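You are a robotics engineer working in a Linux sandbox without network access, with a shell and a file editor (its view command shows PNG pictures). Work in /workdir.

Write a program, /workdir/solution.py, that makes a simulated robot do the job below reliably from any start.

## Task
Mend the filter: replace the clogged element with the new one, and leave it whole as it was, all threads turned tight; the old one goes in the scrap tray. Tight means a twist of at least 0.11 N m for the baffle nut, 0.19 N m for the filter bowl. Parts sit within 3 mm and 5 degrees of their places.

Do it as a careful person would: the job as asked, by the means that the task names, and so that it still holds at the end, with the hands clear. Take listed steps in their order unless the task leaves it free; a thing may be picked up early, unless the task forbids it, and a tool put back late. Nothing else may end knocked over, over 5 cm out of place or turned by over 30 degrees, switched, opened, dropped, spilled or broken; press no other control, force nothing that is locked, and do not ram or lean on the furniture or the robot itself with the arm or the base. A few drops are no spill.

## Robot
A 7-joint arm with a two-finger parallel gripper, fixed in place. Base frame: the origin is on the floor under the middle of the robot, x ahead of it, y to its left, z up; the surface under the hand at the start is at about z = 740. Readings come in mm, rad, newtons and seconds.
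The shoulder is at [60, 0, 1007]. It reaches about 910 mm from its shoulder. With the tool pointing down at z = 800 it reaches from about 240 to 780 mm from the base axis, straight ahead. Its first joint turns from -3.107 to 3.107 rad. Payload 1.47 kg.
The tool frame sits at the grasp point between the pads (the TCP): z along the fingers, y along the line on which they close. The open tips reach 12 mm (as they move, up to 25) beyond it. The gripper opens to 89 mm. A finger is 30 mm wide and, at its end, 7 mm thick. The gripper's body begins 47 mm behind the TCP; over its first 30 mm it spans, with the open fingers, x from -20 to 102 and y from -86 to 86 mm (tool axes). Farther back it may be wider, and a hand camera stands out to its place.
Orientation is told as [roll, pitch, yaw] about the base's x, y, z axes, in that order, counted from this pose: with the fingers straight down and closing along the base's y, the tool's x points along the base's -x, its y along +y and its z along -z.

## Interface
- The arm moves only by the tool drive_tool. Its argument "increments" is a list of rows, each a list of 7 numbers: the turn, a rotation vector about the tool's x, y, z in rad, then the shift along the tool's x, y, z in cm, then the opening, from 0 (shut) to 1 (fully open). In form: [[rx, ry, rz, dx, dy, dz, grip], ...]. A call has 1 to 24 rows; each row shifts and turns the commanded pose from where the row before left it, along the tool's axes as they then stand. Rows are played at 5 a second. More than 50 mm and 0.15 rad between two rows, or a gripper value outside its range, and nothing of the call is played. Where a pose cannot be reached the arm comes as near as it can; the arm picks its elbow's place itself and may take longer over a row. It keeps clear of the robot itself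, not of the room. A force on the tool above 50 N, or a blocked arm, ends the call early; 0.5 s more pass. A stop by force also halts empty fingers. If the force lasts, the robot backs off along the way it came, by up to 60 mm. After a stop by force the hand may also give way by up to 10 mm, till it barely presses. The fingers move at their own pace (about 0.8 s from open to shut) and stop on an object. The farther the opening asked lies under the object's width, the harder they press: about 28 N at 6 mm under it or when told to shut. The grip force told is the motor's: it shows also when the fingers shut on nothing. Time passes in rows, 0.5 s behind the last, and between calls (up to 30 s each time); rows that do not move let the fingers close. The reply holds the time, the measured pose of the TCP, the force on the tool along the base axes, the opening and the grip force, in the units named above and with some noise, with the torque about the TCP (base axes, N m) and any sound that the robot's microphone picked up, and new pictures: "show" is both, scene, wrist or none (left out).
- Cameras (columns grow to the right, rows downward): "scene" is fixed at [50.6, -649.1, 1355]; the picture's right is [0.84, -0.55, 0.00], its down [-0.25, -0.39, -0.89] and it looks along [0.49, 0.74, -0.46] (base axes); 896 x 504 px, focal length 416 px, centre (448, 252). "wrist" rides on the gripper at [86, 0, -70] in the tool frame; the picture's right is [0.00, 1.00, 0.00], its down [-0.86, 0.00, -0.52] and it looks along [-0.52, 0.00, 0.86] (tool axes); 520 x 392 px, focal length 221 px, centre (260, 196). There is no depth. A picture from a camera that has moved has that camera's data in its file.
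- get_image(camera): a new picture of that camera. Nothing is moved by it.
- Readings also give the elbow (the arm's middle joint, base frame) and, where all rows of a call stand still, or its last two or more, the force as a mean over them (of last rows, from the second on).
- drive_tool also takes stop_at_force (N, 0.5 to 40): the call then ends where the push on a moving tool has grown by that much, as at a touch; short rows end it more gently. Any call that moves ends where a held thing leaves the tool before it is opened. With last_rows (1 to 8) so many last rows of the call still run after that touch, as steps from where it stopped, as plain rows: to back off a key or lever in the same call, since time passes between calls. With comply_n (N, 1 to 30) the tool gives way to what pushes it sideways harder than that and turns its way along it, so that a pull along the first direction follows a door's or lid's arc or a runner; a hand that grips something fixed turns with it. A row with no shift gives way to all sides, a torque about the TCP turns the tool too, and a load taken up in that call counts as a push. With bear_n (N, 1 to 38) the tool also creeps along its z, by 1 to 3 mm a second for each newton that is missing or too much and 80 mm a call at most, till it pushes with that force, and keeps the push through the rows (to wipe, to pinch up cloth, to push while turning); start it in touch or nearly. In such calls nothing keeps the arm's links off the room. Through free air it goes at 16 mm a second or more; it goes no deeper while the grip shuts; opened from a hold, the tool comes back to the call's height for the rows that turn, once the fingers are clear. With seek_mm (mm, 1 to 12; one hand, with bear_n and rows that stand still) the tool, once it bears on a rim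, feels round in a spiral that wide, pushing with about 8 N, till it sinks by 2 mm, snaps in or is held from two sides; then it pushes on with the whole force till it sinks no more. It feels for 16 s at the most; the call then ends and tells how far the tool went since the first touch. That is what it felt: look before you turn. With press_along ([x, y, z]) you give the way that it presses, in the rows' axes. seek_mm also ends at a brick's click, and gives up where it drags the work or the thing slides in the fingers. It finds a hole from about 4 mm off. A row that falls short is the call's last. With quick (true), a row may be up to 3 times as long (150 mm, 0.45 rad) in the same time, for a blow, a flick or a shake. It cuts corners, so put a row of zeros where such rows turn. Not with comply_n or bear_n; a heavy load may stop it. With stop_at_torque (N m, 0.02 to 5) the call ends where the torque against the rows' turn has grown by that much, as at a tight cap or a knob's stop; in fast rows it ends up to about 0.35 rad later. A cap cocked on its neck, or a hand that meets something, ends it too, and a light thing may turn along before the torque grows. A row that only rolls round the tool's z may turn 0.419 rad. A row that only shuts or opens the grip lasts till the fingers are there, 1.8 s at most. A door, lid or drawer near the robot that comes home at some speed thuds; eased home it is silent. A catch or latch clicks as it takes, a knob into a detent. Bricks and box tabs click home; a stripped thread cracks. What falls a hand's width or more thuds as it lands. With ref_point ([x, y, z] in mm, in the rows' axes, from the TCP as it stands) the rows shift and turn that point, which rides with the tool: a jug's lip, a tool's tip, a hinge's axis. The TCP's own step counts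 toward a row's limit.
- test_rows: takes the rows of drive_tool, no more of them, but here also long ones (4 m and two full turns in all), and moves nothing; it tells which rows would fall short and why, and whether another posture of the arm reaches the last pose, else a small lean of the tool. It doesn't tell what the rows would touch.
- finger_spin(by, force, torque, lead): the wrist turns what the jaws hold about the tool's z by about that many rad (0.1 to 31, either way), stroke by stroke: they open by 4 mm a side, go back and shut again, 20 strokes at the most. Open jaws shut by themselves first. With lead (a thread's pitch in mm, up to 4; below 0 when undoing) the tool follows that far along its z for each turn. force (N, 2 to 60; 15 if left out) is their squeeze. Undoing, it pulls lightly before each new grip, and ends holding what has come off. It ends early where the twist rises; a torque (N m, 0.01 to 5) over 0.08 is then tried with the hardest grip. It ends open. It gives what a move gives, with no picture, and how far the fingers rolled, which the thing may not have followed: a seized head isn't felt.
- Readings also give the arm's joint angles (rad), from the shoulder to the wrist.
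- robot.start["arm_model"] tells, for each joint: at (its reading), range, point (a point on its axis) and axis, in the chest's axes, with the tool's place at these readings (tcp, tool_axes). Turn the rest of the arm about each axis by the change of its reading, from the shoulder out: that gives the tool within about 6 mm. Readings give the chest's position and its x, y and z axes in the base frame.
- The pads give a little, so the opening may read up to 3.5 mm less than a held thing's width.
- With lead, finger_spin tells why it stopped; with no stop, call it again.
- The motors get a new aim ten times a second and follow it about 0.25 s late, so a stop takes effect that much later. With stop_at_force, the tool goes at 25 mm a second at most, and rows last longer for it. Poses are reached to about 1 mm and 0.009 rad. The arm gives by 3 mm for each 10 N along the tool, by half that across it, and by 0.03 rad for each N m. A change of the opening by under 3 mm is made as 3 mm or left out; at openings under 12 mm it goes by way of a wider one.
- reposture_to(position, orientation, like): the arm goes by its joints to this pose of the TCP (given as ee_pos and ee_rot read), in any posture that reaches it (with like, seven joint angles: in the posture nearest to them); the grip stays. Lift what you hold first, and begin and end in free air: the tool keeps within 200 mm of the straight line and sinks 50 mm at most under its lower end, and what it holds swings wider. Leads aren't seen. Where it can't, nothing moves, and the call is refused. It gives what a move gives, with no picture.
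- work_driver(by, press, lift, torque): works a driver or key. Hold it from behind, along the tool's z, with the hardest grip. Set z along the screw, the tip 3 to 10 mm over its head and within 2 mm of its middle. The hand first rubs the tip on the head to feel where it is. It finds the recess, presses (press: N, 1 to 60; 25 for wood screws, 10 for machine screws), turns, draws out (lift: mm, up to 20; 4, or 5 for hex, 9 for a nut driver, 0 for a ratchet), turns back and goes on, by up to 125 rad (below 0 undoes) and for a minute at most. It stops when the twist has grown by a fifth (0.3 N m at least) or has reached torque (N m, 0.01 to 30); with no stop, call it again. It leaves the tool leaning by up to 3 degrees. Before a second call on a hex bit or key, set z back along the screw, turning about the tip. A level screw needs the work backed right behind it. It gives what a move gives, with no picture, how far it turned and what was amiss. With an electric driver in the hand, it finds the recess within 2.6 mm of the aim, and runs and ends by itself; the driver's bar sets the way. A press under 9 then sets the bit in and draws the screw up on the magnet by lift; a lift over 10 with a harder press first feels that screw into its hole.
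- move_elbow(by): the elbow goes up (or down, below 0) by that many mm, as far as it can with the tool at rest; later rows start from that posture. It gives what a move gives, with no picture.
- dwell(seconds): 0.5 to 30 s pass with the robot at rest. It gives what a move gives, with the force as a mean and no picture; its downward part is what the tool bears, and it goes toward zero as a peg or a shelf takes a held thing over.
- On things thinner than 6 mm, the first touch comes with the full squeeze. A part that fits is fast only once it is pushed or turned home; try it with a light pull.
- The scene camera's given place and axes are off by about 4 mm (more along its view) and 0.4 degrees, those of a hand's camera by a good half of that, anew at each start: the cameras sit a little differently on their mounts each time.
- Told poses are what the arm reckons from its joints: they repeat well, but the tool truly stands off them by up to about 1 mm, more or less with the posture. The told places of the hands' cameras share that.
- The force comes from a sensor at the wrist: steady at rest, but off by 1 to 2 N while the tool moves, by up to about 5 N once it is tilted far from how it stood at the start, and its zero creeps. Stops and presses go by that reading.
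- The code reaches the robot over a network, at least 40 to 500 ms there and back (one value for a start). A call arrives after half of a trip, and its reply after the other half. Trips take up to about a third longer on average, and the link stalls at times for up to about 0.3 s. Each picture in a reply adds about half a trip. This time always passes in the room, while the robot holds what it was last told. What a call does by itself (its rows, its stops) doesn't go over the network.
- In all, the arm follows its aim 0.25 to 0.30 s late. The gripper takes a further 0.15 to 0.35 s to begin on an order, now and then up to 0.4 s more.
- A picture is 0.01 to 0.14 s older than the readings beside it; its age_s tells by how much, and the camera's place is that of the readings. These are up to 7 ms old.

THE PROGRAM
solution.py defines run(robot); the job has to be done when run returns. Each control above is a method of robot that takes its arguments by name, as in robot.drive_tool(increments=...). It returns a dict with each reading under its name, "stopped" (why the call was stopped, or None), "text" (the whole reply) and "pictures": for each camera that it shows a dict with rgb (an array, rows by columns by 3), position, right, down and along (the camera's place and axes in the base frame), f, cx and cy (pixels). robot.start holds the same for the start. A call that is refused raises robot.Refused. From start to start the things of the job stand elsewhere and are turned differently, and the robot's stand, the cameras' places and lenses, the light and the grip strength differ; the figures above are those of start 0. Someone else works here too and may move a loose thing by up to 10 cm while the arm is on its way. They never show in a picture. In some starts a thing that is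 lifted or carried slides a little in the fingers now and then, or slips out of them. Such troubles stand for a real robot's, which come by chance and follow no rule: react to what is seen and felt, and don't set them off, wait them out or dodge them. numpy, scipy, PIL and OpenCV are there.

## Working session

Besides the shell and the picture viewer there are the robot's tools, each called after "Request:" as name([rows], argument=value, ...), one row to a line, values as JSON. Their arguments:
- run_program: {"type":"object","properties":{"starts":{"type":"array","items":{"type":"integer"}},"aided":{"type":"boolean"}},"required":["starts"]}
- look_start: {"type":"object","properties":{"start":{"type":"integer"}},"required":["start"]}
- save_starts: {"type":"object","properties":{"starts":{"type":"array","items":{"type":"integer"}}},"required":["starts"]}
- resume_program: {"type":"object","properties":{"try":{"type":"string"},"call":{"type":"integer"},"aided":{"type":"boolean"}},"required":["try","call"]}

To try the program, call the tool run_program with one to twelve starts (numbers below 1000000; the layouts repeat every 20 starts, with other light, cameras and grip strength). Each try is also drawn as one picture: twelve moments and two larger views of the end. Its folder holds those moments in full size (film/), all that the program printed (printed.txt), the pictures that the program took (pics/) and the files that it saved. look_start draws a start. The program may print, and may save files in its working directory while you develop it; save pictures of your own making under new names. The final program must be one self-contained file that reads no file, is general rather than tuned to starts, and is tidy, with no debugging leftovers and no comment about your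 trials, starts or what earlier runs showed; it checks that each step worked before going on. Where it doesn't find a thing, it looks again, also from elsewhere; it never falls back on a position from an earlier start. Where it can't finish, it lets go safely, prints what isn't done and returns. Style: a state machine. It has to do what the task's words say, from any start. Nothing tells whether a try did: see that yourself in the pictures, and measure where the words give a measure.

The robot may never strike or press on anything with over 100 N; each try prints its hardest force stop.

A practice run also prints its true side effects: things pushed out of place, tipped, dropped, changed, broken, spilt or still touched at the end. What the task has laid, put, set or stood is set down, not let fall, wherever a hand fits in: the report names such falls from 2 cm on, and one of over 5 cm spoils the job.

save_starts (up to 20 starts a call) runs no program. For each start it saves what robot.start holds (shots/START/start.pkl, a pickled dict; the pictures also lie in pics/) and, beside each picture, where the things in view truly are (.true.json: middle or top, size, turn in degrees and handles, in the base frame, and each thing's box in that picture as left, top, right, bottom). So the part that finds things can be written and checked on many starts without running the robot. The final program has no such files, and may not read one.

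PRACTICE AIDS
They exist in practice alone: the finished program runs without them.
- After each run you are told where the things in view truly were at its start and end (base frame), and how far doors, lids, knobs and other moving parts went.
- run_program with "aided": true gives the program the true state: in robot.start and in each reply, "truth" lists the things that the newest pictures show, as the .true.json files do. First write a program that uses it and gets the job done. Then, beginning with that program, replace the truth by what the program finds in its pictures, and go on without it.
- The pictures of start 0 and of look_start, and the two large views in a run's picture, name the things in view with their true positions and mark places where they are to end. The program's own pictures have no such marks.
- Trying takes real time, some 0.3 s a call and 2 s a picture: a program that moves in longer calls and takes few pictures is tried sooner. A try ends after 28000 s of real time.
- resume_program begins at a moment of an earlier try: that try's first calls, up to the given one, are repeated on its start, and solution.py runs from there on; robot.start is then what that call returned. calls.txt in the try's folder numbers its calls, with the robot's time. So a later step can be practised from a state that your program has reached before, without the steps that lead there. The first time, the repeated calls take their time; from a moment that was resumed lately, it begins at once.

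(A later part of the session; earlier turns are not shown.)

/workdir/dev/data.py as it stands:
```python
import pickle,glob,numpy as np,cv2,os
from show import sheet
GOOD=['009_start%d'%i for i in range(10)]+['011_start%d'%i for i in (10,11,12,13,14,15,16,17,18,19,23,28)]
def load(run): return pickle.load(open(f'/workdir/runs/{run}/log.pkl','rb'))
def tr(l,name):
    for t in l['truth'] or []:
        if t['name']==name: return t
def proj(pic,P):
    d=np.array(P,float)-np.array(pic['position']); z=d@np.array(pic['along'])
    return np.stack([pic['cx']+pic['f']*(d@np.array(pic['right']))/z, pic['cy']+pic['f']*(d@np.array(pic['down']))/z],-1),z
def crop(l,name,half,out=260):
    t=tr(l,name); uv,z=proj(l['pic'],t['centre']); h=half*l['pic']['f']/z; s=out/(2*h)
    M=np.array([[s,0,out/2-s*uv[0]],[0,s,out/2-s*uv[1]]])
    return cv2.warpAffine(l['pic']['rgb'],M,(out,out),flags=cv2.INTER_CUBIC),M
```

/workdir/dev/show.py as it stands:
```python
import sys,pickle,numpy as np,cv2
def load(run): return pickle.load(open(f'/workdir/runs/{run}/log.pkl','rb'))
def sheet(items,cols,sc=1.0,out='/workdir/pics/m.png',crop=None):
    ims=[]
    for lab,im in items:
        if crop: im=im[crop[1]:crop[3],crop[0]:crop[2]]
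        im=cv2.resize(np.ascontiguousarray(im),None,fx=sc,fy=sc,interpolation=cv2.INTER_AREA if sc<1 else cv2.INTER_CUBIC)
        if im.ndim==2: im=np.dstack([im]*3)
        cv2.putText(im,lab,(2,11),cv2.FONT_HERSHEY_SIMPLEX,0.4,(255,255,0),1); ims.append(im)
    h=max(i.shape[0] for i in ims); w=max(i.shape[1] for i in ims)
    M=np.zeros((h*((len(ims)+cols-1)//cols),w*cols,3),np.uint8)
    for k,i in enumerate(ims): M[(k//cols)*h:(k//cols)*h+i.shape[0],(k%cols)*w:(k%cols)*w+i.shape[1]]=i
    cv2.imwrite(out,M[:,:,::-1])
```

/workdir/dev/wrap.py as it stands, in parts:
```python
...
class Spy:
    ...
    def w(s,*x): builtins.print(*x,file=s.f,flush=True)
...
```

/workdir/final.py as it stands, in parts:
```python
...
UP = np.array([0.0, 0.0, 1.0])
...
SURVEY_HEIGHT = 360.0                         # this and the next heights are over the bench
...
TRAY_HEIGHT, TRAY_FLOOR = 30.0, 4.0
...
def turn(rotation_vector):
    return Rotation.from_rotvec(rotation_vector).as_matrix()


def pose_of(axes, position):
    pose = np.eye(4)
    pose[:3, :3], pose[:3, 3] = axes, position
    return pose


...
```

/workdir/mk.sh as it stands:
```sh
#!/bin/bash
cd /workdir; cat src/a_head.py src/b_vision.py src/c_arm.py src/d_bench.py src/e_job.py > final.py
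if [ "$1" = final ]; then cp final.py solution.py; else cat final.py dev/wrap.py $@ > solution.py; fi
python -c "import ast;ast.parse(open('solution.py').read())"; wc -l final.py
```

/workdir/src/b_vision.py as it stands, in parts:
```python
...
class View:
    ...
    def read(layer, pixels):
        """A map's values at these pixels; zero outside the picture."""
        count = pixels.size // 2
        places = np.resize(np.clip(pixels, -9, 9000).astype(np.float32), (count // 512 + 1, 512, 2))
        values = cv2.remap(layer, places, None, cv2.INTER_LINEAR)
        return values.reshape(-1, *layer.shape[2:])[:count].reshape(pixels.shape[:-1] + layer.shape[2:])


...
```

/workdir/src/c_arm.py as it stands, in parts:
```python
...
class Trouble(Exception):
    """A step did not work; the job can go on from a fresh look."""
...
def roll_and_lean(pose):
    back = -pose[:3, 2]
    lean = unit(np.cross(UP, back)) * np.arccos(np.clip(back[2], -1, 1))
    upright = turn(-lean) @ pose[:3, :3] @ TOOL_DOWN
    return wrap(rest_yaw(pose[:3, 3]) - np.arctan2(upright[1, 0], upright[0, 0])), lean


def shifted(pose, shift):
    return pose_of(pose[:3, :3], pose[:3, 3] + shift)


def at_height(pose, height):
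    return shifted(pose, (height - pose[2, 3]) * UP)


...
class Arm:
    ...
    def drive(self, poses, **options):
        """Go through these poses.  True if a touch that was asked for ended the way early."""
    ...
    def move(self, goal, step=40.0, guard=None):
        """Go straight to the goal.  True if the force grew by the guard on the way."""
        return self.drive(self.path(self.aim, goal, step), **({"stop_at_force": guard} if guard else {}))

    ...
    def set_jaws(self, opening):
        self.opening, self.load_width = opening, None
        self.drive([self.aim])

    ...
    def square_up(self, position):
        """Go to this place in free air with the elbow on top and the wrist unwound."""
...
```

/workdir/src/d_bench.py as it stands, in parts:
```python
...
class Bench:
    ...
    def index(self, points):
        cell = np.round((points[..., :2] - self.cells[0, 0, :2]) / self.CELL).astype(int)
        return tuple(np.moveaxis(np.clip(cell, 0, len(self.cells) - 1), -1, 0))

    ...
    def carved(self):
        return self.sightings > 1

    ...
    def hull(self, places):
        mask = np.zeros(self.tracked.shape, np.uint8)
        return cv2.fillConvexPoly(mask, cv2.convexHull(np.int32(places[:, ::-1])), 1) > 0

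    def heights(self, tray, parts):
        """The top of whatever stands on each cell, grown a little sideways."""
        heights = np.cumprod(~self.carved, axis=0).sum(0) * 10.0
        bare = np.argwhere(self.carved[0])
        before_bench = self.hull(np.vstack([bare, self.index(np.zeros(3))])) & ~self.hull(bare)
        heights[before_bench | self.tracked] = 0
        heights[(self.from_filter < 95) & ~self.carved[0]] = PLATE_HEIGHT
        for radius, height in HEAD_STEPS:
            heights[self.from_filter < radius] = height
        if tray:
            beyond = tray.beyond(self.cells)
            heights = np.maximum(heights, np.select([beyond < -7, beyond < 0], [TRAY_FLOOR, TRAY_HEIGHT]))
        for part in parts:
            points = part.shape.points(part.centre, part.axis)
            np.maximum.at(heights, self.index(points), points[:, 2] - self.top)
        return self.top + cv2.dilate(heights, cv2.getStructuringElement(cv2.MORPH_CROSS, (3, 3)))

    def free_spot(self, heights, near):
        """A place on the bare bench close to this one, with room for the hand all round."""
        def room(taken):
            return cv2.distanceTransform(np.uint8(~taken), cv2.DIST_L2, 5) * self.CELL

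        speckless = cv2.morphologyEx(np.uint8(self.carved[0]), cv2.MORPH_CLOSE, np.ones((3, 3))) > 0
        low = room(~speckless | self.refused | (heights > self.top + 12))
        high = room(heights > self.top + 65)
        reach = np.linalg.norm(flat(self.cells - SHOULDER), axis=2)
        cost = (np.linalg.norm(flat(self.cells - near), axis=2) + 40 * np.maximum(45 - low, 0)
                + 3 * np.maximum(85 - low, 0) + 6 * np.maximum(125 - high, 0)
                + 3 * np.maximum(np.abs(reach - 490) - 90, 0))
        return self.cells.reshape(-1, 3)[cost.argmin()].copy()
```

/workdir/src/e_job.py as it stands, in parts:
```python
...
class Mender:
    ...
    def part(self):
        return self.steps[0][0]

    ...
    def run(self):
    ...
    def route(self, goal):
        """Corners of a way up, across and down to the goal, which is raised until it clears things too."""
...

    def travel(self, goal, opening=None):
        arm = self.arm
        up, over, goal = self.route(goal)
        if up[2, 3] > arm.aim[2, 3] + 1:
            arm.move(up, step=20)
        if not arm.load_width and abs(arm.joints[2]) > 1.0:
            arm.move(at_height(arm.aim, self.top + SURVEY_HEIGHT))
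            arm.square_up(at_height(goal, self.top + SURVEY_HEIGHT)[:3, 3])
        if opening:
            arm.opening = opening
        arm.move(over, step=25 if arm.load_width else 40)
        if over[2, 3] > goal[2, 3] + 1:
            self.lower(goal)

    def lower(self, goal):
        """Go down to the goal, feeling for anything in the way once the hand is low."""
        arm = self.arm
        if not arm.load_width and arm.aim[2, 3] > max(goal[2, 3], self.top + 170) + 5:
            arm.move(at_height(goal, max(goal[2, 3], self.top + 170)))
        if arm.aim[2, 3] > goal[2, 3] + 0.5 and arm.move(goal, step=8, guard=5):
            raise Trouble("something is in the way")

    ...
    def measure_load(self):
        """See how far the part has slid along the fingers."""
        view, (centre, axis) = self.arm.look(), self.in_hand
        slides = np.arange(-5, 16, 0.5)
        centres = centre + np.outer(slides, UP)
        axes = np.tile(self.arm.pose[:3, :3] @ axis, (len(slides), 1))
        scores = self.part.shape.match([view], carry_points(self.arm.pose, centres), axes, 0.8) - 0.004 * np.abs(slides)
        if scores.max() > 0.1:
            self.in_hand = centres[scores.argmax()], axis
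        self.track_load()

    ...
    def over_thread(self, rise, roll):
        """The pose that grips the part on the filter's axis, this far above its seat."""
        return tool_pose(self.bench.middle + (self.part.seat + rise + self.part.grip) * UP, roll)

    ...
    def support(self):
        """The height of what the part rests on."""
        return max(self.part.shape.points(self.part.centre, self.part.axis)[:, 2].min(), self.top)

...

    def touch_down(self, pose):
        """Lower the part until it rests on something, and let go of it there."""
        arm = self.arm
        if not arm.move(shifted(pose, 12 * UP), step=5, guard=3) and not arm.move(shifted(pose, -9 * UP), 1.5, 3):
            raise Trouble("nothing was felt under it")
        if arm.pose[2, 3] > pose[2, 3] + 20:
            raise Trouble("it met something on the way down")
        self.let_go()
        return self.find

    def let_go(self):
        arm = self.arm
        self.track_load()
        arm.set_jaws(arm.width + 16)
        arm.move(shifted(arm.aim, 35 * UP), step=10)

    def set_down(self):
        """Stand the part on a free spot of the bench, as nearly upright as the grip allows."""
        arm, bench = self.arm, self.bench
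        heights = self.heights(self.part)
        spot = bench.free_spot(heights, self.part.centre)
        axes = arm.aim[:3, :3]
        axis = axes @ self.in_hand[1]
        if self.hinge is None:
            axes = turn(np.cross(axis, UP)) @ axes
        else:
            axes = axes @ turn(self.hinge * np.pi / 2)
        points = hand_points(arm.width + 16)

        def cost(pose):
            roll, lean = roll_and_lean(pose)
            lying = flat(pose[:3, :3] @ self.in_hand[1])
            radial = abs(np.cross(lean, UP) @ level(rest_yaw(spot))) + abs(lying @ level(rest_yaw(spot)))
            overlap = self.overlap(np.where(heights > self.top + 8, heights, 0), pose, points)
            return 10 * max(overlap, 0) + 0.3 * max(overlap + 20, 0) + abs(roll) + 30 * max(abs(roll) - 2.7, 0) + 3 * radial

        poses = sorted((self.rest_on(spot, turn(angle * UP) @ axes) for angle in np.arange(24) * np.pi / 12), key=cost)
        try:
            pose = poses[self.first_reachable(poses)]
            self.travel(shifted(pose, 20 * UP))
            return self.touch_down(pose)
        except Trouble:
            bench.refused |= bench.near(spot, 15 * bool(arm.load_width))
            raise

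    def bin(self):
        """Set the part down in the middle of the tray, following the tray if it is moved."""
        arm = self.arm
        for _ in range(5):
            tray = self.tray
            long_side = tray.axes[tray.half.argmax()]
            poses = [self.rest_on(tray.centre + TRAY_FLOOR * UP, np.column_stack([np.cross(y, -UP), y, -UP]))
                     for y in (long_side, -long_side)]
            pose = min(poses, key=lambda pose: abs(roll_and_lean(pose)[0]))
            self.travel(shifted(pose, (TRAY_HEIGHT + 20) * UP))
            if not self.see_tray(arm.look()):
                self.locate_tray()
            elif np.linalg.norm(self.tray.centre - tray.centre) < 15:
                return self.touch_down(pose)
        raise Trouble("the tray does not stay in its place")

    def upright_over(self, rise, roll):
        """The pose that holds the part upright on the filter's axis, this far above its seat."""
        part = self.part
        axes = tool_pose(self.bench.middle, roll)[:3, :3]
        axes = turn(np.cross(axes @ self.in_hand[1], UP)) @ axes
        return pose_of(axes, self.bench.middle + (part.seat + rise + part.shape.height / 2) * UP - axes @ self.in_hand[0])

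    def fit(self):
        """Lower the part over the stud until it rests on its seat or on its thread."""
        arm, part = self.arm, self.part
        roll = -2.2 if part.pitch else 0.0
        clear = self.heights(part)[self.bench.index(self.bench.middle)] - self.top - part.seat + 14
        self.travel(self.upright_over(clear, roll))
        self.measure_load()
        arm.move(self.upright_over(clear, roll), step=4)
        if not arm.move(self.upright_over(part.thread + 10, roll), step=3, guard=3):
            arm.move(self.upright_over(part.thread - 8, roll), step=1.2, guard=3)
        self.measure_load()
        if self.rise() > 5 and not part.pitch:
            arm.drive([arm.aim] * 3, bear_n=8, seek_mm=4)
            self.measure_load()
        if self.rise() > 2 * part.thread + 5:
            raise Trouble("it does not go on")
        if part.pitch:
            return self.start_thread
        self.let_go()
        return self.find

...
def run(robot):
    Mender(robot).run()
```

```bash
cd /workdir && for s in 2 10 13 4; do grep -E "^(ROLL|axis|  MAP)" runs/022_start$s/trace.txt | cut -c1-150; done
```

```text
  MAP top 740.1 shift [3.6 0.5 1.4] tray [643.6 150.4 742.3] [ 98.8 120.6] [645.0, 150.0, 744.0] new [717.2  27.6 761.3] err [-1.8  1.6  2.3] tilt 0
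axis [650.79, -49.12, 740.12] true [650.0, -50.0, 838.0]
ROLL -2.20 after-axis 0.09 [[1.0, -0.7, 0.5, 2], [-0.2, 0.1, -0.1, 2], [-0.4, 0.0, -0.3, 8], [-0.4, 0.3, 0.4, 6]]
ROLL -1.40 after-axis 0.05 [[-0.6, 0.1, -0.3, 9], [0.2, -0.6, 0.4, 4], [0.2, -0.5, 0.5, 4], [0.1, 0.2, -0.2, 4]]
ROLL -0.63 after-axis 0.01 [[0.0, 0.8, 0.3, 3], [-0.1, -1.0, -0.9, 3], [0.1, 0.4, 1.0, 5], [0.1, 0.3, 0.5, 7]]
ROLL 0.00 after-axis -0.04 [[0.4, 0.6, 0.3, 5], [-0.3, -0.4, 0.8, 5], [0.3, 0.4, -0.1, 8], [0.3, 0.4, -1.0, 8]]
ROLL 0.94 after-axis 0.20 [[0.0, 0.2, -0.7, 9], [-0.2, 0.0, -0.1, 4], [-0.1, 0.2, -0.1, 4], [0.1, -0.2, 0.1, 4]]
ROLL 1.57 after-axis -0.20 [[1.1, 0.0, 0.3, 7], [-0.6, 0.0, 0.3, 5], [-0.5, 0.0, 0.3, 7], [0.0, -0.1, -0.6, 7]]
ROLL 2.30 after-axis 1.22 [[-0.6, -0.3, -0.4, 7], [0.1, 0.6, -0.2, 8], [0.6, -0.5, 0.2, 8], [0.1, 0.0, 0.7, 8]]
axis by touch - by camera [0.0, 0.15]
  MAP top 740.2 shift [ 0.5 -0.5 -1.4] tray [448.3 161.9 739.8] [101.5 131.5] [447.0, 158.0, 744.0] new [608.2 299.6 758.8] err [ 0.2 -0.4 -0.2] tilt 
axis [550.48, 199.45, 740.21] true [550.0, 200.0, 838.0]
ROLL -2.20 after-axis -0.51 [[0.8, 0.2, -0.1, 6], [0.2, -0.8, 0.1, 1], [-0.2, 1.2, -0.2, 2], [0.0, 0.7, -0.6, 4]]
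ROLL -1.40 after-axis 0.25 [[-0.8, 0.3, -0.0, 3], [0.7, 1.1, -0.0, 3], [-0.2, -0.6, -0.8, 6], [0.1, -0.9, -0.4, 6]]
ROLL -0.63 after-axis 0.10 [[-0.4, -0.7, -0.3, 8], [-0.1, 0.2, -0.2, 6], [0.0, 0.2, -0.2, 6], [0.3, 0.1, -0.0, 5]]
ROLL 0.00 after-axis -0.70 [[0.0, -0.0, 0.4, 4], [0.1, -0.3, 0.2, 5], [0.1, 0.2, -0.3, 8], [0.4, 0.3, -0.8, 7]]
ROLL 0.94 after-axis 0.15 [[-0.3, 0.1, -0.3, 3], [-0.1, 0.4, -0.3, 3], [-0.3, 0.3, 0.1, 3], [-0.1, 0.2, 0.8, 3]]
ROLL 1.57 after-axis -0.25 [[0.4, -0.1, -0.0, 6], [0.2, -0.2, 0.4, 3], [-0.8, 0.5, 0.3, 3], [-0.3, 0.4, -0.5, 3]]
ROLL 2.30 after-axis 0.38 [[-0.2, 0.4, -0.5, 2], [-0.2, 0.4, -0.1, 2], [0.8, -0.2, 1.1, 3], [-1.2, 0.4, -0.5, 10]]
axis by touch - by camera [-0.16, -0.06]
  MAP top 740.3 shift [-0.6 -0.6 -0.5] tray [595.  452.3 740.5] [103.4 122.8] [595.0, 450.0, 744.0] new [503.2  68.1 759.5] err [0.2 1.1 0.5] tilt 0
axis [600.04, 250.1, 740.33] true [600.0, 250.0, 838.0]
ROLL -2.20 after-axis 0.21 [[-0.0, 0.6, -0.1, 6], [-0.1, 0.3, -0.0, 4], [-0.2, 0.2, 0.1, 4], [0.1, 0.1, 0.6, 4]]
ROLL -1.40 after-axis -0.18 [[-0.0, 0.1, 0.1, 6], [-0.0, 0.2, 0.4, 4], [-0.3, -0.9, -0.9, 4], [0.3, 0.3, 1.1, 4]]
ROLL -0.63 after-axis -0.21 [[1.2, 0.8, -0.7, 1], [-0.2, -0.2, 0.1, 1], [-0.1, -0.2, 0.2, 1], [-0.2, -0.2, -0.1, 1]]
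ROLL 0.00 after-axis 0.40 [[-0.1, -0.4, -0.1, 4], [-0.1, -0.3, 0.2, 4], [0.1, 1.0, 0.1, 4], [0.4, 0.5, 0.1, 4]]
ROLL 0.94 after-axis 0.54 [[-0.5, 0.7, -0.7, 2], [0.2, -0.5, 0.4, 2], [-0.5, 0.9, 0.4, 2], [-0.3, 0.7, 0.4, 2]]
ROLL 1.57 after-axis 0.33 [[-0.2, 0.3, -0.0, 2], [-0.3, 0.4, 0.3, 4], [0.5, -0.1, 0.2, 6], [0.4, -0.2, -0.2, 5]]
ROLL 2.30 after-axis 0.16 [[0.2, -0.3, -0.1, 5], [-0.0, -0.1, -0.2, 5], [-0.0, -0.1, -0.2, 4], [0.5, -0.3, 0.6, 4]]
axis by touch - by camera [-0.12, -0.13]
  MAP top 740.2 shift [-0.3 -0.3  0.4] tray [594.7 400.3 741. ] [100.9 121.5] [595.0, 400.0, 744.0] new [670.6  61.6 760. ] err [-0.4  0.6  1. ] tilt 
axis [599.36, 200.8, 740.21] true [600.0, 200.0, 838.0]
ROLL -2.20 after-axis -0.07 [[-0.6, -0.3, 0.1, 5], [0.7, 0.2, 0.3, 5], [-0.3, -0.0, -0.8, 5], [0.1, -0.0, 0.1, 5]]
ROLL -1.40 after-axis -0.56 [[-0.7, 0.3, -1.0, 4], [0.7, 0.6, 0.3, 4], [0.0, -0.9, 0.3, 9], [-0.5, -0.9, 0.6, 10]]
ROLL -0.63 after-axis 0.13 [[-0.7, -0.6, -0.2, 4], [-0.1, 0.5, 0.5, 4], [0.6, 0.1, 0.4, 4], [0.2, -0.5, -0.2, 4]]
ROLL 0.00 after-axis 0.23 [[0.6, -0.1, -0.2, 3], [-0.7, -0.6, -0.1, 4], [0.2, 0.6, -0.1, 8], [0.2, 0.7, 0.5, 6]]
ROLL 0.94 after-axis 0.39 [[0.3, 0.6, 0.1, 3], [-0.4, -0.8, 0.4, 3], [0.3, 0.6, 0.3, 4], [0.5, 0.2, -0.5, 3]]
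ROLL 1.57 after-axis 0.06 [[0.3, 0.4, -0.2, 3], [0.2, 0.4, 0.1, 2], [-0.6, 0.1, -0.0, 3], [-0.5, -0.3, -0.4, 2]]
ROLL 2.30 after-axis 0.09 [[0.1, -0.2, -0.4, 3], [-0.1, -0.1, -0.1, 3], [0.0, -0.1, -0.1, 3], [-0.4, -0.2, 0.2, 3]]
axis by touch - by camera [-0.06, 0.0]
```

```bash
cd /workdir && grep -n -B12 -A16 "TROUBLE something" runs/020_start10/trace.txt | cut -c1-250; cat runs/020_start10/printed.txt | head; ls runs/020_start10 runs/020_start10/film
```

```text
55-   #43 drive6 t=109 p[550.6, 197.5, 902.7] r[-0.0, -0.0, -2.76] F[0.2, -0.1, 0.2] w70.0 j[0.5, 0.3, -0.2, 1.9, 0.1, 1.0, -0.0]
56-   #44 drive4{'stop_at_force': 5} t=111 p[550.6, 197.3, 872.2] r[-0.0, -0.0, -2.76] F[-0.2, -0.1, 0.0] w70.0 j[0.5, 0.3, -0.2, 1.9, 0.1, 0.9, -0.0]
57-   #45 finge{'by': -31, 'force': 30, 'lead': -2.0} t=175 p[549.8, 199.7, 877.5] r[-0.02, -0.0, 0.04] F[0.0, 0.0, 0.0] w74.4 j[0.0, 0.3, 0.4, 1.9, -0.2, 0.9, -2.7] fingers rolled=-12.235 strokes=6
58-   #46 drive1 t=176 p[551.4, 198.7, 876.5] r[-0.0, 0.0, 0.04] F[0.1, -0.5, 0.0] w74.4 j[0.0, 0.3, 0.4, 1.9, -0.2, 0.9, -2.7]
59-   #47 finge{'by': -31, 'force': 30, 'lead': -2.0} t=219 p[550.6, 198.6, 883.7] r[-0.0, 0.01, 0.58] F[0.2, -0.4, -0.4] w49.6 j[-0.4, 0.4, 0.8, 1.9, -0.4, 1.0, -3.1] stopped=it has come off its thread and is still held fingers rolled=-6.824 strokes
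60-STATE lift:filter bowl set aside t=219 cpu 14
61-   #48 drive7{'stop_at_force': 10} t=223 p[550.9, 199.2, 953.2] r[-0.0, 0.01, 0.58] F[-0.3, 0.0, -0.8] w49.6 j[-0.5, 0.4, 1.1, 1.8, -0.4, 1.2, -3.1]
62-STATE set_down:filter bowl set aside t=223 cpu 14
63-   #49 test every row is in reach
64-   #50 drive24 t=229 p[584.3, 75.3, 953.0] r[-0.0, -0.01, -2.46] F[0.4, -0.2, -1.2] w49.6 j[-0.3, 0.2, 0.5, 1.8, -0.1, 1.1, -0.4]
65-   #51 drive5 t=231 p[591.4, 49.1, 953.9] r[0.0, -0.0, -3.09] F[0.0, 0.0, -0.9] w49.6 j[-0.4, 0.3, 0.5, 1.8, -0.1, 1.1, 0.1]
66-   #52 drive14{'stop_at_force': 5} t=236 p[592.1, 50.1, 852.1] r[0.0, 0.0, -3.09] F[-0.5, 0.8, 4.1] w45.6 j[-0.3, 0.4, 0.4, 1.9, -0.2, 0.9, 0.2] stopped=stopped in row 14: the force on the tool changed by as much as was asked; the commanded pose n
67:TROUBLE something is in the way
68-STATE recover:filter bowl set aside t=236 cpu 14
69-   #53 drive1{'stop_at_force': 10} t=237 p[592.0, 49.7, 852.2] r[-0.0, 0.01, -3.09] F[-0.1, 1.0, 3.3] w45.6 j[-0.3, 0.4, 0.4, 1.9, -0.2, 0.9, 0.2]
70-STATE set_down:filter bowl set aside t=237 cpu 14
71-   #54 test every row is in reach
72-   #55 drive4 t=240 p[499.9, 12.3, 842.3] r[-0.0, 0.0, -3.09] F[0.0, 0.1, -0.1] w34.8 j[-0.4, 0.1, 0.5, 2.3, -0.1, 0.7, 0.0] stopped=stopped in row 4: the held thing left the tool; the commanded pose is now the measured one stopped in row 4=the he
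73-TROUBLE it slipped out of the fingers
74-STATE recover:filter bowl set aside t=240 cpu 14
75-   #56 dwell{'seconds': 3} t=243 p[499.8, 12.5, 842.2] r[-0.0, 0.0, -3.09] F[0.0, 0.0, -0.1] w0.0 j[-0.4, 0.1, 0.5, 2.3, -0.1, 0.7, 0.0]
76-   #57 drive1 t=245 p[499.8, 12.5, 842.2] r[-0.0, 0.0, -3.09] F[0.2, -0.2, -0.2] w67.2 j[-0.4, 0.1, 0.5, 2.3, -0.1, 0.7, 0.0]
77-   #58 drive8{'stop_at_force': 15} t=249 p[499.8, 11.9, 920.7] r[-0.0, 0.0, -3.09] F[0.1, -0.2, -0.1] w67.2 j[-0.4, -0.0, 0.4, 2.2, 0.0, 1.0, -0.0]
78-STATE find:filter bowl set aside t=249 cpu 14
79-   #59 drive6 t=251 p[499.7, 11.8, 910.5] r[-0.0, 0.0, -2.41] F[0.2, 0.1, 0.2] w88.8 j[-0.4, -0.0, 0.4, 2.2, 0.0, 0.9, -0.7]
80-   #60 drive2{'show': 'wrist'} t=252 p[500.0, 11.9, 910.9] r[-0.0, 0.0, -2.42] F[0.2, 0.0, 0.0] w88.8 j[-0.4, -0.0, 0.4, 2.2, 0.0, 0.9, -0.7]
81-  seek 1 [565.7 -24.4 766.5] [-0.87, 0.5, -0.01] 0.40 err [ 0.7 -2.4  0.5] tilt 91
82-   #61 drive12 t=257 p[565.8, -24.0, 910.8] r[0.0, -0.0, 2.39] F[0.2, -0.5, -0.4] w88.8 j[-0.3, 0.2, 0.3, 2.0, -0.1, 1.0, 0.8]
83-   #62 drive2{'show': 'wrist'} t=258 p[565.5, -24.1, 910.8] r[0.0, -0.0, 2.39] F[0.1, -0.5, -0.6] w88.8 j[-0.3, 0.2, 0.3, 2.0, -0.1, 1.0, 0.7]
filter bowl: something is in the way
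filter bowl: it slipped out of the fingers
The filter is mended and tight, and the clogged element is in the scrap tray.
runs/020_start10:
calls.txt
film
film.png
log.pkl
map.npz
pics
printed.txt
solution.py
trace.txt

runs/020_start10/film:
00_0s.png
01_26s.png
02_44s.png
03_70s.png
04_99s.png
05_219s.png
06_272s.png
07_320s.png
08_529s.png
09_660s.png
10_832s.png
11_1018s.png
```

```bash
cd /workdir && for s in 2 7 13; do grep -B7 "TROUBLE it slipped" runs/020_start$s/trace.txt | cut -c1-130 | sed 's/ j\[.*//' ; echo; done
cd dev; cat > t8.py <<'E'
from data import *
for r in GOOD:
    L=load(r); last={}; 
    for l in L:
        if l['tag'].startswith('fallen'): break
        for t in l['truth'] or []:
            c=np.array(t.get('centre',t.get('top'))); n=t['name']
            if n in last and np.linalg.norm(c-last[n][0])>25 and c[2]<795 and last[n][0][2]<795 and n!='scrap': print(r,n,last[n][1],'->',l['tag'],last[n][0],c)
            last[n]=(c,l['tag'])
E
python t8.py
```

```text
   #146 drive5{'stop_at_force': 3} t=549 p[603.4, -197.9, 769.9] r[-0.01, -0.0, 2.79] F[-0.4, -0.4, -0.1] w45.5
   #147 drive1 t=550 p[603.5, -198.0, 770.1] r[-0.01, -0.0, 2.79] F[-0.6, -0.4, -0.2] w25.2
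STATE lift:baffle nut fitted t=550 cpu 33
   #148 drive2{'stop_at_force': 10} t=552 p[603.4, -197.7, 783.3] r[-0.01, -0.0, 2.79] F[-0.4, -0.5, -0.5] w25.2
STATE fit:baffle nut fitted t=552 cpu 33
   #149 drive6 t=554 p[603.5, -198.2, 890.3] r[-0.01, -0.01, 2.79] F[-0.7, -0.4, -0.6] w25.2
   #150 drive20 t=555 p[616.5, -160.6, 890.6] r[-0.01, 0.0, -2.85] F[-0.4, -0.7, -0.5] w0.0
TROUBLE it slipped out of the fingers

   #120 drive4{'stop_at_force': 3} t=541 p[494.6, 327.3, 782.4] r[-0.01, 0.0, -2.5] F[-0.5, 0.3, -0.3] w46.7
   #121 drive1 t=543 p[494.6, 327.3, 782.5] r[-0.01, 0.0, -2.5] F[-0.4, 0.2, -0.4] w27.7
STATE lift:new element fitted t=543 cpu 32
   #122 drive2{'stop_at_force': 10} t=544 p[494.7, 327.4, 797.2] r[-0.01, 0.0, -2.49] F[-0.6, 0.3, -0.5] w27.7
STATE fit:new element fitted t=544 cpu 32
   #123 drive6 t=546 p[495.4, 327.1, 903.2] r[-0.01, 0.0, -2.5] F[-0.7, 0.4, -0.4] w27.4
   #124 drive7 t=548 p[650.6, 251.6, 902.9] r[-0.01, -0.0, -2.73] F[-0.6, 0.2, -0.4] w0.0
TROUBLE it slipped out of the fingers
--
   #223 drive5{'stop_at_force': 3} t=907 p[505.9, 222.1, 823.9] r[0.0, -0.0, -2.67] F[-0.2, 0.2, -0.6] w69.5
   #224 drive1 t=910 p[505.9, 222.2, 824.2] r[0.0, -0.0, -2.67] F[-0.2, 0.2, -0.6] w50.2
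STATE lift:filter bowl fitted t=910 cpu 51
   #225 drive2{'stop_at_force': 10} t=911 p[506.5, 221.7, 838.1] r[0.0, -0.0, -2.68] F[-0.6, 0.3, -1.4] w50.2
STATE fit:filter bowl fitted t=911 cpu 51
   #226 drive6 t=913 p[505.8, 221.7, 953.3] r[0.0, -0.0, -2.68] F[-0.1, 0.0, -1.4] w49.8
   #227 drive18 t=916 p[588.9, 238.9, 954.3] r[0.0, -0.0, -1.45] F[0.0, 0.1, -0.3] w27.0
TROUBLE it slipped out of the fingers

   #123 drive5{'stop_at_force': 5} t=508 p[407.9, 67.5, 789.6] r[0.0, -0.01, -2.95] F[-0.3, 0.0, -0.4] w46.8
   #124 drive5{'stop_at_force': 3} t=510 p[407.7, 67.0, 782.6] r[0.0, -0.01, -2.95] F[-0.1, -0.3, -0.2] w46.8
   #125 drive1 t=512 p[407.8, 67.0, 781.7] r[0.0, -0.01, -2.95] F[-0.1, -0.4, -0.2] w27.9
STATE lift:new element fitted t=512 cpu 31
   #126 drive2{'stop_at_force': 10} t=513 p[407.5, 66.6, 795.7] r[0.0, -0.01, -2.95] F[-0.4, 0.0, -0.4] w27.9
STATE fit:new element fitted t=513 cpu 32
   #127 drive6 t=515 p[407.8, 66.5, 902.5] r[0.0, -0.0, -2.95] F[-0.8, -0.3, -0.1] w0.0
TROUBLE it slipped out of the fingers

009_start4 new element e_high -> e_low [379. 187. 759.] [459. 199. 759.]
009_start5 new element e_down -> e_put [370. 212. 785.] [369. 211. 759.]
009_start5 new element e_high -> e_low [369. 141. 759.] [305. 150. 759.]
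009_start6 new element e_high -> e_low [363. 225. 759.] [314. 250. 759.]
```

```bash
cd /workdir && python - <<'E'
s=open('src/e_job.py').read()
a=s.index("    def touch_down(self, pose):"); b=s.index("    def let_go(self):")
s=s[:a]+'''    def touch_down(self, pose):
        """Lower the part until it rests on something, and let go of it there."""
        arm = self.arm
        if not arm.move(shifted(pose, 12 * UP), step=5, guard=3) and not arm.move(shifted(pose, -9 * UP), 1.5, 3):
            raise Trouble("nothing was felt under it")
        if arm.pose[2, 3] > pose[2, 3] + 12:
            self.measure_load()
            if self.support() > self.top + 14:
                raise Trouble("it met something on the way down")
        self.let_go()
        return self.find

'''+s[b:]
s=s.replace("slides = np.arange(-5, 16, 0.5)","slides = np.arange(-10, 35, 0.5)").replace("0.004 * np.abs(slides)","0.002 * np.abs(slides)")
s=s.replace('''            self.travel(shifted(pose, 20 * UP))
''','''            self.hover(pose)
''')
s=s.replace('''            self.travel(shifted(pose, (TRAY_HEIGHT + 20) * UP))
''','''            self.hover(pose)
''')
a=s.index("    def travel(self, goal, opening=None):"); b=s.index("    def lower(self, goal):")
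s=s[:a]+'''    def hover(self, goal, opening=None):
        """Go up and across until the hand is over the goal.  Returns the goal as the route has it."""
        arm = self.arm
        up, over, goal = self.route(goal)
        if up[2, 3] > arm.aim[2, 3] + 1:
            arm.move(up, step=20)
        if not arm.load_width and abs(arm.joints[2]) > 1.0:
            arm.move(at_height(arm.aim, self.top + SURVEY_HEIGHT))
            arm.square_up(at_height(goal, self.top + SURVEY_HEIGHT)[:3, 3])
        if opening:
            arm.opening = opening
        arm.move(over, step=20 if arm.load_width else 40)
        return goal

    def travel(self, goal, opening=None):
        self.lower(self.hover(goal, opening))

'''+s[b:]
s=s.replace("if arm.aim[2, 3] > goal[2, 3] + 0.5 and arm.move(goal, step=8, guard=5):","if arm.aim[2, 3] > goal[2, 3] + 1.5 and arm.move(goal, step=8, guard=5):")
s=s.replace('''        self.travel(self.upright_over(clear, roll))
''','''        self.hover(self.upright_over(clear, roll))
''')
s=s.replace('''        arm.move(self.upright_over(clear, roll), step=4)
        if not arm.move(self.upright_over(part.thread + 10, roll), step=3, guard=3):''','''        if not arm.move(self.upright_over(part.thread + 10, roll), step=3, guard=3):''')
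open('src/e_job.py','w').write(s)

s=open('src/d_bench.py').read()
s=s.replace('''    def heights(self, tray, parts):
        """The top of whatever stands on each cell, grown a little sideways."""
        heights = np.cumprod(~self.carved, axis=0).sum(0) * 10.0
        bare = np.argwhere(self.carved[0])
        before_bench = self.hull(np.vstack([bare, self.index(np.zeros(3))])) & ~self.hull(bare)
        heights[before_bench | self.tracked] = 0
''','''    def gap(self):
        """The cells between the bench's front edge and the robot."""
        _, regions = cv2.connectedComponents(cv2.morphologyEx(np.uint8(self.carved[0]), cv2.MORPH_OPEN, np.ones((5, 5))))
        bare = np.argwhere(regions == np.bincount(regions[regions > 0]).argmax())
        gap = self.hull(np.vstack([bare, self.index(np.zeros(3))])) & ~self.hull(bare)
        return cv2.dilate(np.uint8(gap), np.ones((7, 7))) > 0

    def heights(self, tray, parts):
        """The top of whatever stands on each cell, grown a little sideways."""
        heights = np.cumprod(~self.carved, axis=0).sum(0) * 10.0
        heights[self.gap() | self.tracked] = 0
''')
s=s.replace('''        """A place on the bare bench close to this one, with room for the hand all round."""''','''        """A place on the bare bench close to this one, with room for the hand and well off the edge."""''')
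s=s.replace('''+ 3 * np.maximum(np.abs(reach - 490) - 90, 0))''','''+ 3 * np.maximum(np.abs(reach - 520) - 120, 0) + 0.7 * np.maximum(300 - room(self.gap()), 0))''')
open('src/d_bench.py','w').write(s)
E
cat > dev/inj_twist.py <<'E'
def inject(spy,m):
    arm=m.arm; t=m.tighten
    def tighten():
        r=t(); part=m.part
        m.travel(m.over_thread(30,-1.0),part.width+19); m.lower(m.over_thread(0,-1.0))
        arm.set_jaws(0); arm.drive([arm.aim]*2); z0=arm.reply['ft_torque'][2]; y0=roll_and_lean(arm.pose)[0]; c=[]
        for k in range(25):
            arm.drive([pose_of(turn(-0.012*UP)@arm.aim[:3,:3],arm.aim[:3,3]),]); q=arm.reply['ft_torque'][2]-z0
            c.append('%.3f:%.2f'%(roll_and_lean(arm.pose)[0]-y0,q))
            if abs(q)>{'baffle nut':0.25}.get(part.name,0.36): break
        spy.w('TWIST',part.name,arm.reply['grip_force'],*c)
        arm.set_jaws(part.width+19); arm.move(shifted(arm.aim,35*UP),10)
        return r
    m.tighten=tighten
    m.run()
E
./mk.sh dev/inj_twist.py
```

```text
1170 final.py
```

Request:
run_program(starts=[4,5,6,8], aided=true)

```text
start 4: the program ran to its end; ended at 942 s after 230 calls; force stops 0; side effects: none; picture: runs/023_start4/film.png
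truly, at the start (base frame, mm): new element middle [671.0, 61.0, 759.0], turned 142.0 degrees; baffle nut middle [600.0, 200.0, 846.0], turned -90.0 degrees; filter bowl middle [600.0, 200.0, 838.0], turned -90.0 degrees; clogged element middle [600.0, 200.0, 819.0], turned -90.0 degrees; scrap top [595.0, 400.0, 744.0], turned -90.0 degrees; scrap tray middle [595.0, 400.0, 755.0], turned -90.0 degrees
truly, at the end (base frame, mm): new element middle [599.0, 200.0, 819.0], turned 157.0 degrees; baffle nut middle [600.0, 200.0, 846.0], turned -177.0 degrees; filter bowl middle [600.0, 200.0, 838.0], turned 43.0 degrees; clogged element middle [596.0, 400.0, 763.0], turned -110.0 degrees; scrap top [595.0, 400.0, 744.0], turned -90.0 degrees; scrap tray middle [595.0, 400.0, 755.0], turned -90.0 degrees
baffle nut: it slipped out of the fingers
The filter is mended and tight, and the clogged element is in the scrap tray.

start 5: the program ran to its end; ended at 954 s after 224 calls; force stops 0; side effects: none; picture: runs/023_start5/film.png
truly, at the start (base frame, mm): new element middle [525.0, 111.0, 759.0], turned -129.0 degrees; baffle nut middle [600.0, 250.0, 846.0], turned -90.0 degrees; filter bowl middle [600.0, 250.0, 838.0], turned -90.0 degrees; clogged element middle [600.0, 250.0, 819.0], turned -90.0 degrees; scrap top [595.0, 450.0, 744.0], turned -90.0 degrees; gripper finger middle [600.0, -98.0, 770.0], turned -90.0 degrees
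truly, at the end (base frame, mm): new element middle [600.0, 250.0, 819.0], turned -132.0 degrees; baffle nut middle [600.0, 250.0, 846.0], turned -147.0 degrees; filter bowl middle [600.0, 250.0, 838.0], turned -1.0 degrees; clogged element middle [596.0, 451.0, 763.0], turned -114.0 degrees; scrap top [595.0, 450.0, 744.0], turned -90.0 degrees; scrap tray middle [595.0, 450.0, 755.0], turned -90.0 degrees; leaflet middle [876.0, 235.0, 873.0], turned -87.0 degrees
The filter is mended and tight, and the clogged element is in the scrap tray.

start 6: the program ran to its end; ended at 979 s after 249 calls; force stops 0; side effects: none; picture: runs/023_start6/film.png
truly, at the start (base frame, mm): new element middle [450.0, 220.0, 759.0], turned -110.0 degrees; baffle nut middle [550.0, 250.0, 846.0], turned -90.0 degrees; filter bowl middle [550.0, 250.0, 838.0], turned -90.0 degrees; clogged element middle [550.0, 250.0, 819.0], turned -90.0 degrees; scrap top [545.0, 450.0, 744.0], turned -90.0 degrees
truly, at the end (base frame, mm): new element middle [550.0, 250.0, 819.0], turned -128.0 degrees; baffle nut middle [550.0, 250.0, 846.0], turned -164.0 degrees; filter bowl middle [550.0, 250.0, 838.0], turned 33.0 degrees; clogged element middle [546.0, 450.0, 763.0], turned -117.0 degrees; scrap top [545.0, 450.0, 744.0], turned -90.0 degrees; scrap tray middle [545.0, 450.0, 755.0], turned -90.0 degrees
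The filter is mended and tight, and the clogged element is in the scrap tray.

start 8: the program ran to its end; ended at 1021 s after 245 calls; force stops 0; side effects: none; picture: runs/023_start8/film.png
truly, at the start (base frame, mm): new element middle [630.0, 166.0, 759.0], turned -177.0 degrees; baffle nut middle [550.0, 150.0, 846.0], turned -90.0 degrees; filter bowl middle [550.0, 150.0, 838.0], turned -90.0 degrees; clogged element middle [550.0, 150.0, 819.0], turned -90.0 degrees; scrap top [545.0, 350.0, 744.0], turned -90.0 degrees; scrap tray middle [545.0, 350.0, 755.0], turned -90.0 degrees
truly, at the end (base frame, mm): new element middle [550.0, 150.0, 819.0], turned -28.0 degrees; baffle nut middle [550.0, 150.0, 846.0], turned -161.0 degrees; filter bowl middle [550.0, 150.0, 838.0], turned 32.0 degrees; clogged element middle [546.0, 351.0, 763.0], turned -106.0 degrees; scrap top [545.0, 350.0, 744.0], turned -90.0 degrees; scrap tray middle [545.0, 350.0, 755.0], turned -90.0 degrees; leaflet middle [803.0, 257.0, 873.0], turned -84.0 degrees
The filter is mended and tight, and the clogged element is in the scrap tray.
```

```bash
cd /workdir; sed -i "s/out+=' '+re.search(r'\\\\\] (-?\\\\d\\\\.\\\\d\\\\d)',l)\[1\]\[1:\]/out+=' '+re.search(r'\\\\] (-?\\\\d\\\\.\\\\d\\\\d)',l)[1].lstrip('0')/" dev/sm.py; grep -h TWIST runs/023_*/trace.txt; python dev/sm.py 023_start4 023_start5 023_start6 023_start8 | grep -E "=====|!!|fit|CAL|None"
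```

```text
TWIST baffle nut 27.6 0.002:0.22 0.014:0.29
TWIST filter bowl 28.0 0.007:0.36
TWIST baffle nut 28.6 0.006:0.13 0.013:0.14 0.025:0.18 0.041:0.22 0.053:0.18 0.063:0.29
TWIST filter bowl 27.7 0.002:0.28 0.012:0.37
TWIST baffle nut 28.0 0.005:0.19 0.019:0.18 0.033:0.15 0.045:0.06 0.058:0.23 0.063:0.24 0.076:0.25 0.089:0.19 0.101:0.23 0.113:0.22 0.127:0.20 0.141:0.23 0.155:0.17 0.160:0.21 0.174:0.19 0.188:0.12 0.202:0.18 0.211:0.19 0.225:0.15 0.234:0.15 0.249:0.13 0.265:0.00 0.272:0.13 0.282:0.14 0.300:0.11
TWIST filter bowl 27.6 0.000:0.27 0.016:0.33 0.028:0.35 0.036:0.34 0.054:0.34 0.061:0.34 0.071:0.34 0.090:0.35 0.097:0.34 0.113:0.34 0.120:0.33 0.132:0.46
TWIST baffle nut 27.0 0.006:0.09 0.016:0.11 0.035:0.05 0.044:0.05 0.055:0.05 0.065:0.09 0.080:0.11 0.088:0.12 0.102:0.16 0.110:0.18 0.122:0.16 0.136:0.20 0.149:0.23 0.161:0.22 0.175:0.15 0.187:0.25 0.192:0.26
TWIST filter bowl 26.2 0.002:0.23 0.009:0.34 0.019:0.35 0.035:0.34 0.044:0.35 0.060:0.36 0.070:0.36 0.082:0.36 0.093:0.36 0.109:0.35 0.115:0.35 0.127:0.50
===== 023_start4
 | survey CAL True [601.4 199.5 838. ] [599.3 200.8 741.2] [-0.3 -0.3 -0.4] err [-0.7 0.8 1.2] tilt 0 | map_bench .73 MAP top 740.0 shift [-0.3 -0.3  0.8] tray [594.4
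find:baffle@214 .78 .85 .72 C(599,201,846) err [-0.9 0.8 0. ] | unscrew S-15.882 S-12.566 S-9.425"it has come off its thread and is still " | lift | set_down !!it slipped out of the fingers | recover
find:new@523 .65 .69 .66 C(670,62,759) err [-0.7 0.8 0. ] | pick_up | lift | fit L22.2 f59.7 err [-0.3 0.8 -0.3] L21.7 f0.7 err [-0.7 0.6 0.7]
find:baffle@570 .80 .98 .88 C(465,256,748) err [-1.4 0.3 0.5] | pick_up | lift | fit L21.1 f24.1 err [-0.9 1.1 1.6] L21.6 f7.2 err [-0.4 0.4 1.7] | start_thread | tighten S16.406 S15.708 S1.082"the twist at the wrist rose to the torqu"
find:filter@793 .38 .43 .40 C(568,42,790) err [0.2 1.5 0. ] | pick_up | lift | fit L34.6 f81.3 err [-0.1 0.3 0.3] L34.1 f5.5 err [-0.4 0.5 1.5] | start_thread | tighten S7.889"the twist at the wrist rose to the torqu"
===== 023_start5
 | survey CAL True [599. 247.9 838. ] [600.2 250.4 740.3] [ 1.4 -0.9 -0.4] err [0.2 0.4 0.3] tilt 0 | map_bench .60 MAP top 743.8 shift [ 1.4 -0.9 -4. ] tray [596.3
find:new@538 .69 .74 .71 C(526,111,763) err [0.8 0.1 3.8] | pick_up | lift | fit L22.5 f58.8 err [0.4 0.5 4.6] L22.5 f0.3 err [0.8 0.6 4.1]
find:baffle@583 .70 .96 .81 C(470,320,752) err [1.1 0.6 4.3] | pick_up | lift | fit L22.8 f22.8 err [ 0.1 -0.4 4.1] L22.8 f6.3 err [0.3 0.4 4.6] | start_thread | tighten S16.406 S15.708 S1.1"the twist at the wrist rose to the torqu"
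find:filter@808 .50 .53 .52 C(631,101,794) err [ 0.9 -0.3 3.8] | pick_up | lift | fit L34.6 f81.6 err [0.7 0.3 3.4] L34.1 f4.9 err [ 0.9 -0.2 4.7] | start_thread | tighten S7.889"the twist at the wrist rose to the torqu"
===== 023_start6
 | survey CAL True [552.5 248.6 838. ] [550.2 250.1 739.4] [-1. -2. -0.3] err [ 0.2 0.1 -0.6] tilt 0 | map_bench .47 MAP top 740.5 shift [-1.  -2.  -1.4] tray [545.7
find:new@509 .74 .72 .72 C(450,220,760) err [ 0.2 -0.2 0.5] | pick_up | lift | fit L23.2 f60.1 err [-0. -0.4 0.6] L23.2 f0.1 err [ 0.2 -0.2 0.6]
find:baffle@559 .86 1.07 .95 C(415,320,749) err [ 0.2 -0.5 1. ] | pick_up | lift | fit L21.3 f22.5 err [ 0.5 -0.3 1.5] L21.3 f7.1 err [ 0.2 -0.1 2.1] | start_thread | tighten S16.232 S15.882 S1.204"the twist at the wrist rose to the torqu"
find:filter@813 .47 .54 .50 C(550,96,790) err [ 0.5 -0.3 0.5] | pick_up | lift | fit L33.1 f82.8 err [-0.2 0.4 1.3] L33.1 f6. err [0. 0. 2.5] | start_thread | tighten S7.889"the twist at the wrist rose to the torqu"
===== 023_start8
 | survey CAL True [548.4 148. 838. ] [549.8 149.9 739.9] [-0.5 0.4 -0.5] err [-0.2 -0.1 -0.1] tilt 0 | map_bench .69 MAP top 740.5 shift [-0.5  0.4 -1. ] tray [545.2
find:new@523 .69 .69 .68 C(630,166,760) err [-0.2 -0.3 0.5] | pick_up | lift | fit L22.5 f60.7 err [-0.4 -0.4 1.1] L22.5 f0.6 err [0.3 0.1 1. ]
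find:baffle@591 .96 1.02 .97 C(420,219,749) err [-0.4 -0.9 1. ] | pick_up | lift | fit L21.1 f22.2 err [ 0.3 -0.1 1.2] L21.1 f6.8 err [-0.1 -0.4 1.8] | start_thread | tighten S16.232 S15.708 S1.501"the twist at the wrist rose to the torqu"
find:filter@843 .51 .52 .51 C(575,0,790) err [0. 0. 0.5] | pick_up | lift | fit L46.5 f68.6 err [-0.3 -1.3 1.1] L46.5 f6.7 err [-0.3 -0.8 1.2] | start_thread | tighten S8.168"the twist at the wrist rose to the torqu"
```

```bash
cd /workdir && grep -B7 "  MAP" runs/023_start5/trace.txt | cut -c1-200; head -5 runs/023_start5/calls.txt; grep -c . runs/023_start5/calls.txt; tail -2 runs/023_start5/calls.txt; tail -3 runs/023_start5/trace.txt | cut -c1-100; grep -h -B3 "  MAP" runs/02[03]*/trace.txt | grep "stop_at_force': 3" | cut -c1-110
```

```text
   #28 drive2{'show': 'wrist'} t=57 p[428.2, 449.1, 1100.3] r[0.0, 0.0, -2.26] F[0.0, 0.0, 0.8] w88.8 j[0.8, 0.4, 0.1, 1.1, -0.0, 1.6, 0.0]
  seek 2 [525.9 110.3 759.3] [0.0, 0.0, 1.0] 0.60 err [ 0.9 -0.7  0.3] tilt 0
  tray (array([596.3, 451.5, 740.3]), array([103.9, 123.5])) [595.0, 450.0, 744.0]
   #29 drive12 t=61 p[635.0, 100.1, 906.1] r[-0.0, -0.01, -2.97] F[0.0, -0.4, 0.3] w30.0 j[0.4, 0.5, -0.3, 1.6, 0.1, 1.1, -0.1]
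   #30 drive16{'stop_at_force': 5} t=67 p[634.4, 100.7, 779.8] r[-0.0, -0.01, -2.97] F[0.3, 0.0, 0.7] w30.0 j[0.4, 0.6, -0.3, 1.7, 0.2, 0.8, -0.1]
   #31 drive22{'stop_at_force': 3} t=70 p[635.1, 100.4, 768.5] r[-0.0, -0.01, -2.97] F[-0.1, -0.2, 1.2] w30.0 j[0.4, 0.7, -0.2, 1.7, 0.2, 0.8, -0.1] stopped=stopped in row 12: the force on the tool ch
   #32 drive4 t=71 p[634.8, 101.0, 798.5] r[-0.0, -0.01, -2.97] F[-0.2, -0.1, 0.7] w30.0 j[0.4, 0.6, -0.3, 1.7, 0.2, 0.8, -0.1]
  MAP top 743.8 shift [ 1.4 -0.9 -4. ] tray [596.3 451.5 740.3] [103.9 123.5] [595.0, 450.0, 744.0] new [525.9 110.3 759.3] err [ 0.9 -0.7  0.3] tilt 0
1 0.8 s drive_tool
2 4.4 s reposture_to
3 5.4 s drive_tool
4 7.5 s drive_tool
5 8.8 s drive_tool
224
223 951.2 s drive_tool
224 953.8 s drive_tool
  tray (array([596.1, 450.8, 743.8]), array([102.4, 121.7])) [595.0, 450.0, 744.0]
   #224 drive8 t=954 p[596.0, 449.9, 1103.8] r[-0.19, 0.22, 3.12] F[-0.3, -1.1, 1.3] w88.8 j[0.6, 0.
END t=954 cpu 53
   #38 drive22{'stop_at_force': 3} t=82 p[587.9, 49.1, 764.9] r[0.0, 0.0, -3.04] F[0.1, 0.0, 0.4] w30.0 j[0.3,
   #36 drive22{'stop_at_force': 3} t=86 p[576.6, 44.3, 765.2] r[0.0, -0.0, -3.06] F[0.0, -0.3, 0.1] w29.6 j[0.
   #35 drive22{'stop_at_force': 3} t=72 p[449.0, 216.5, 764.9] r[-0.0, 0.0, -2.64] F[0.2, 0.0, 0.2] w30.0 j[0.
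   #31 drive22{'stop_at_force': 3} t=68 p[501.6, -82.1, 764.7] r[0.0, -0.0, 2.96] F[-0.2, 0.2, 0.5] w29.9 j[-0
   #34 drive22{'stop_at_force': 3} t=67 p[275.1, 454.6, 764.8] r[0.0, 0.0, -2.01] F[-0.1, 0.1, 0.7] w30.2 j[1.
   #38 drive22{'stop_at_force': 3} t=85 p[500.8, 216.9, 764.6] r[0.0, -0.0, -2.68] F[-0.4, 0.1, -0.1] w29.6 j[
   #33 drive22{'stop_at_force': 3} t=76 p[569.2, 40.8, 764.7] r[0.0, 0.0, -3.06] F[-0.2, 0.1, 0.5] w29.6 j[0.3
   #31 drive22{'stop_at_force': 3} t=70 p[635.1, 100.4, 768.5] r[-0.0, -0.01, -2.97] F[-0.1, -0.2, 1.2] w30.0 
   #35 drive22{'stop_at_force': 3} t=80 p[551.7, 94.5, 765.2] r[0.0, 0.0, -2.94] F[0.0, -0.3, 0.4] w29.9 j[0.4
   #34 drive22{'stop_at_force': 3} t=88 p[584.8, -0.8, 765.1] r[-0.0, 0.0, -3.14] F[0.4, -0.4, 0.9] w30.4 j[0.
```

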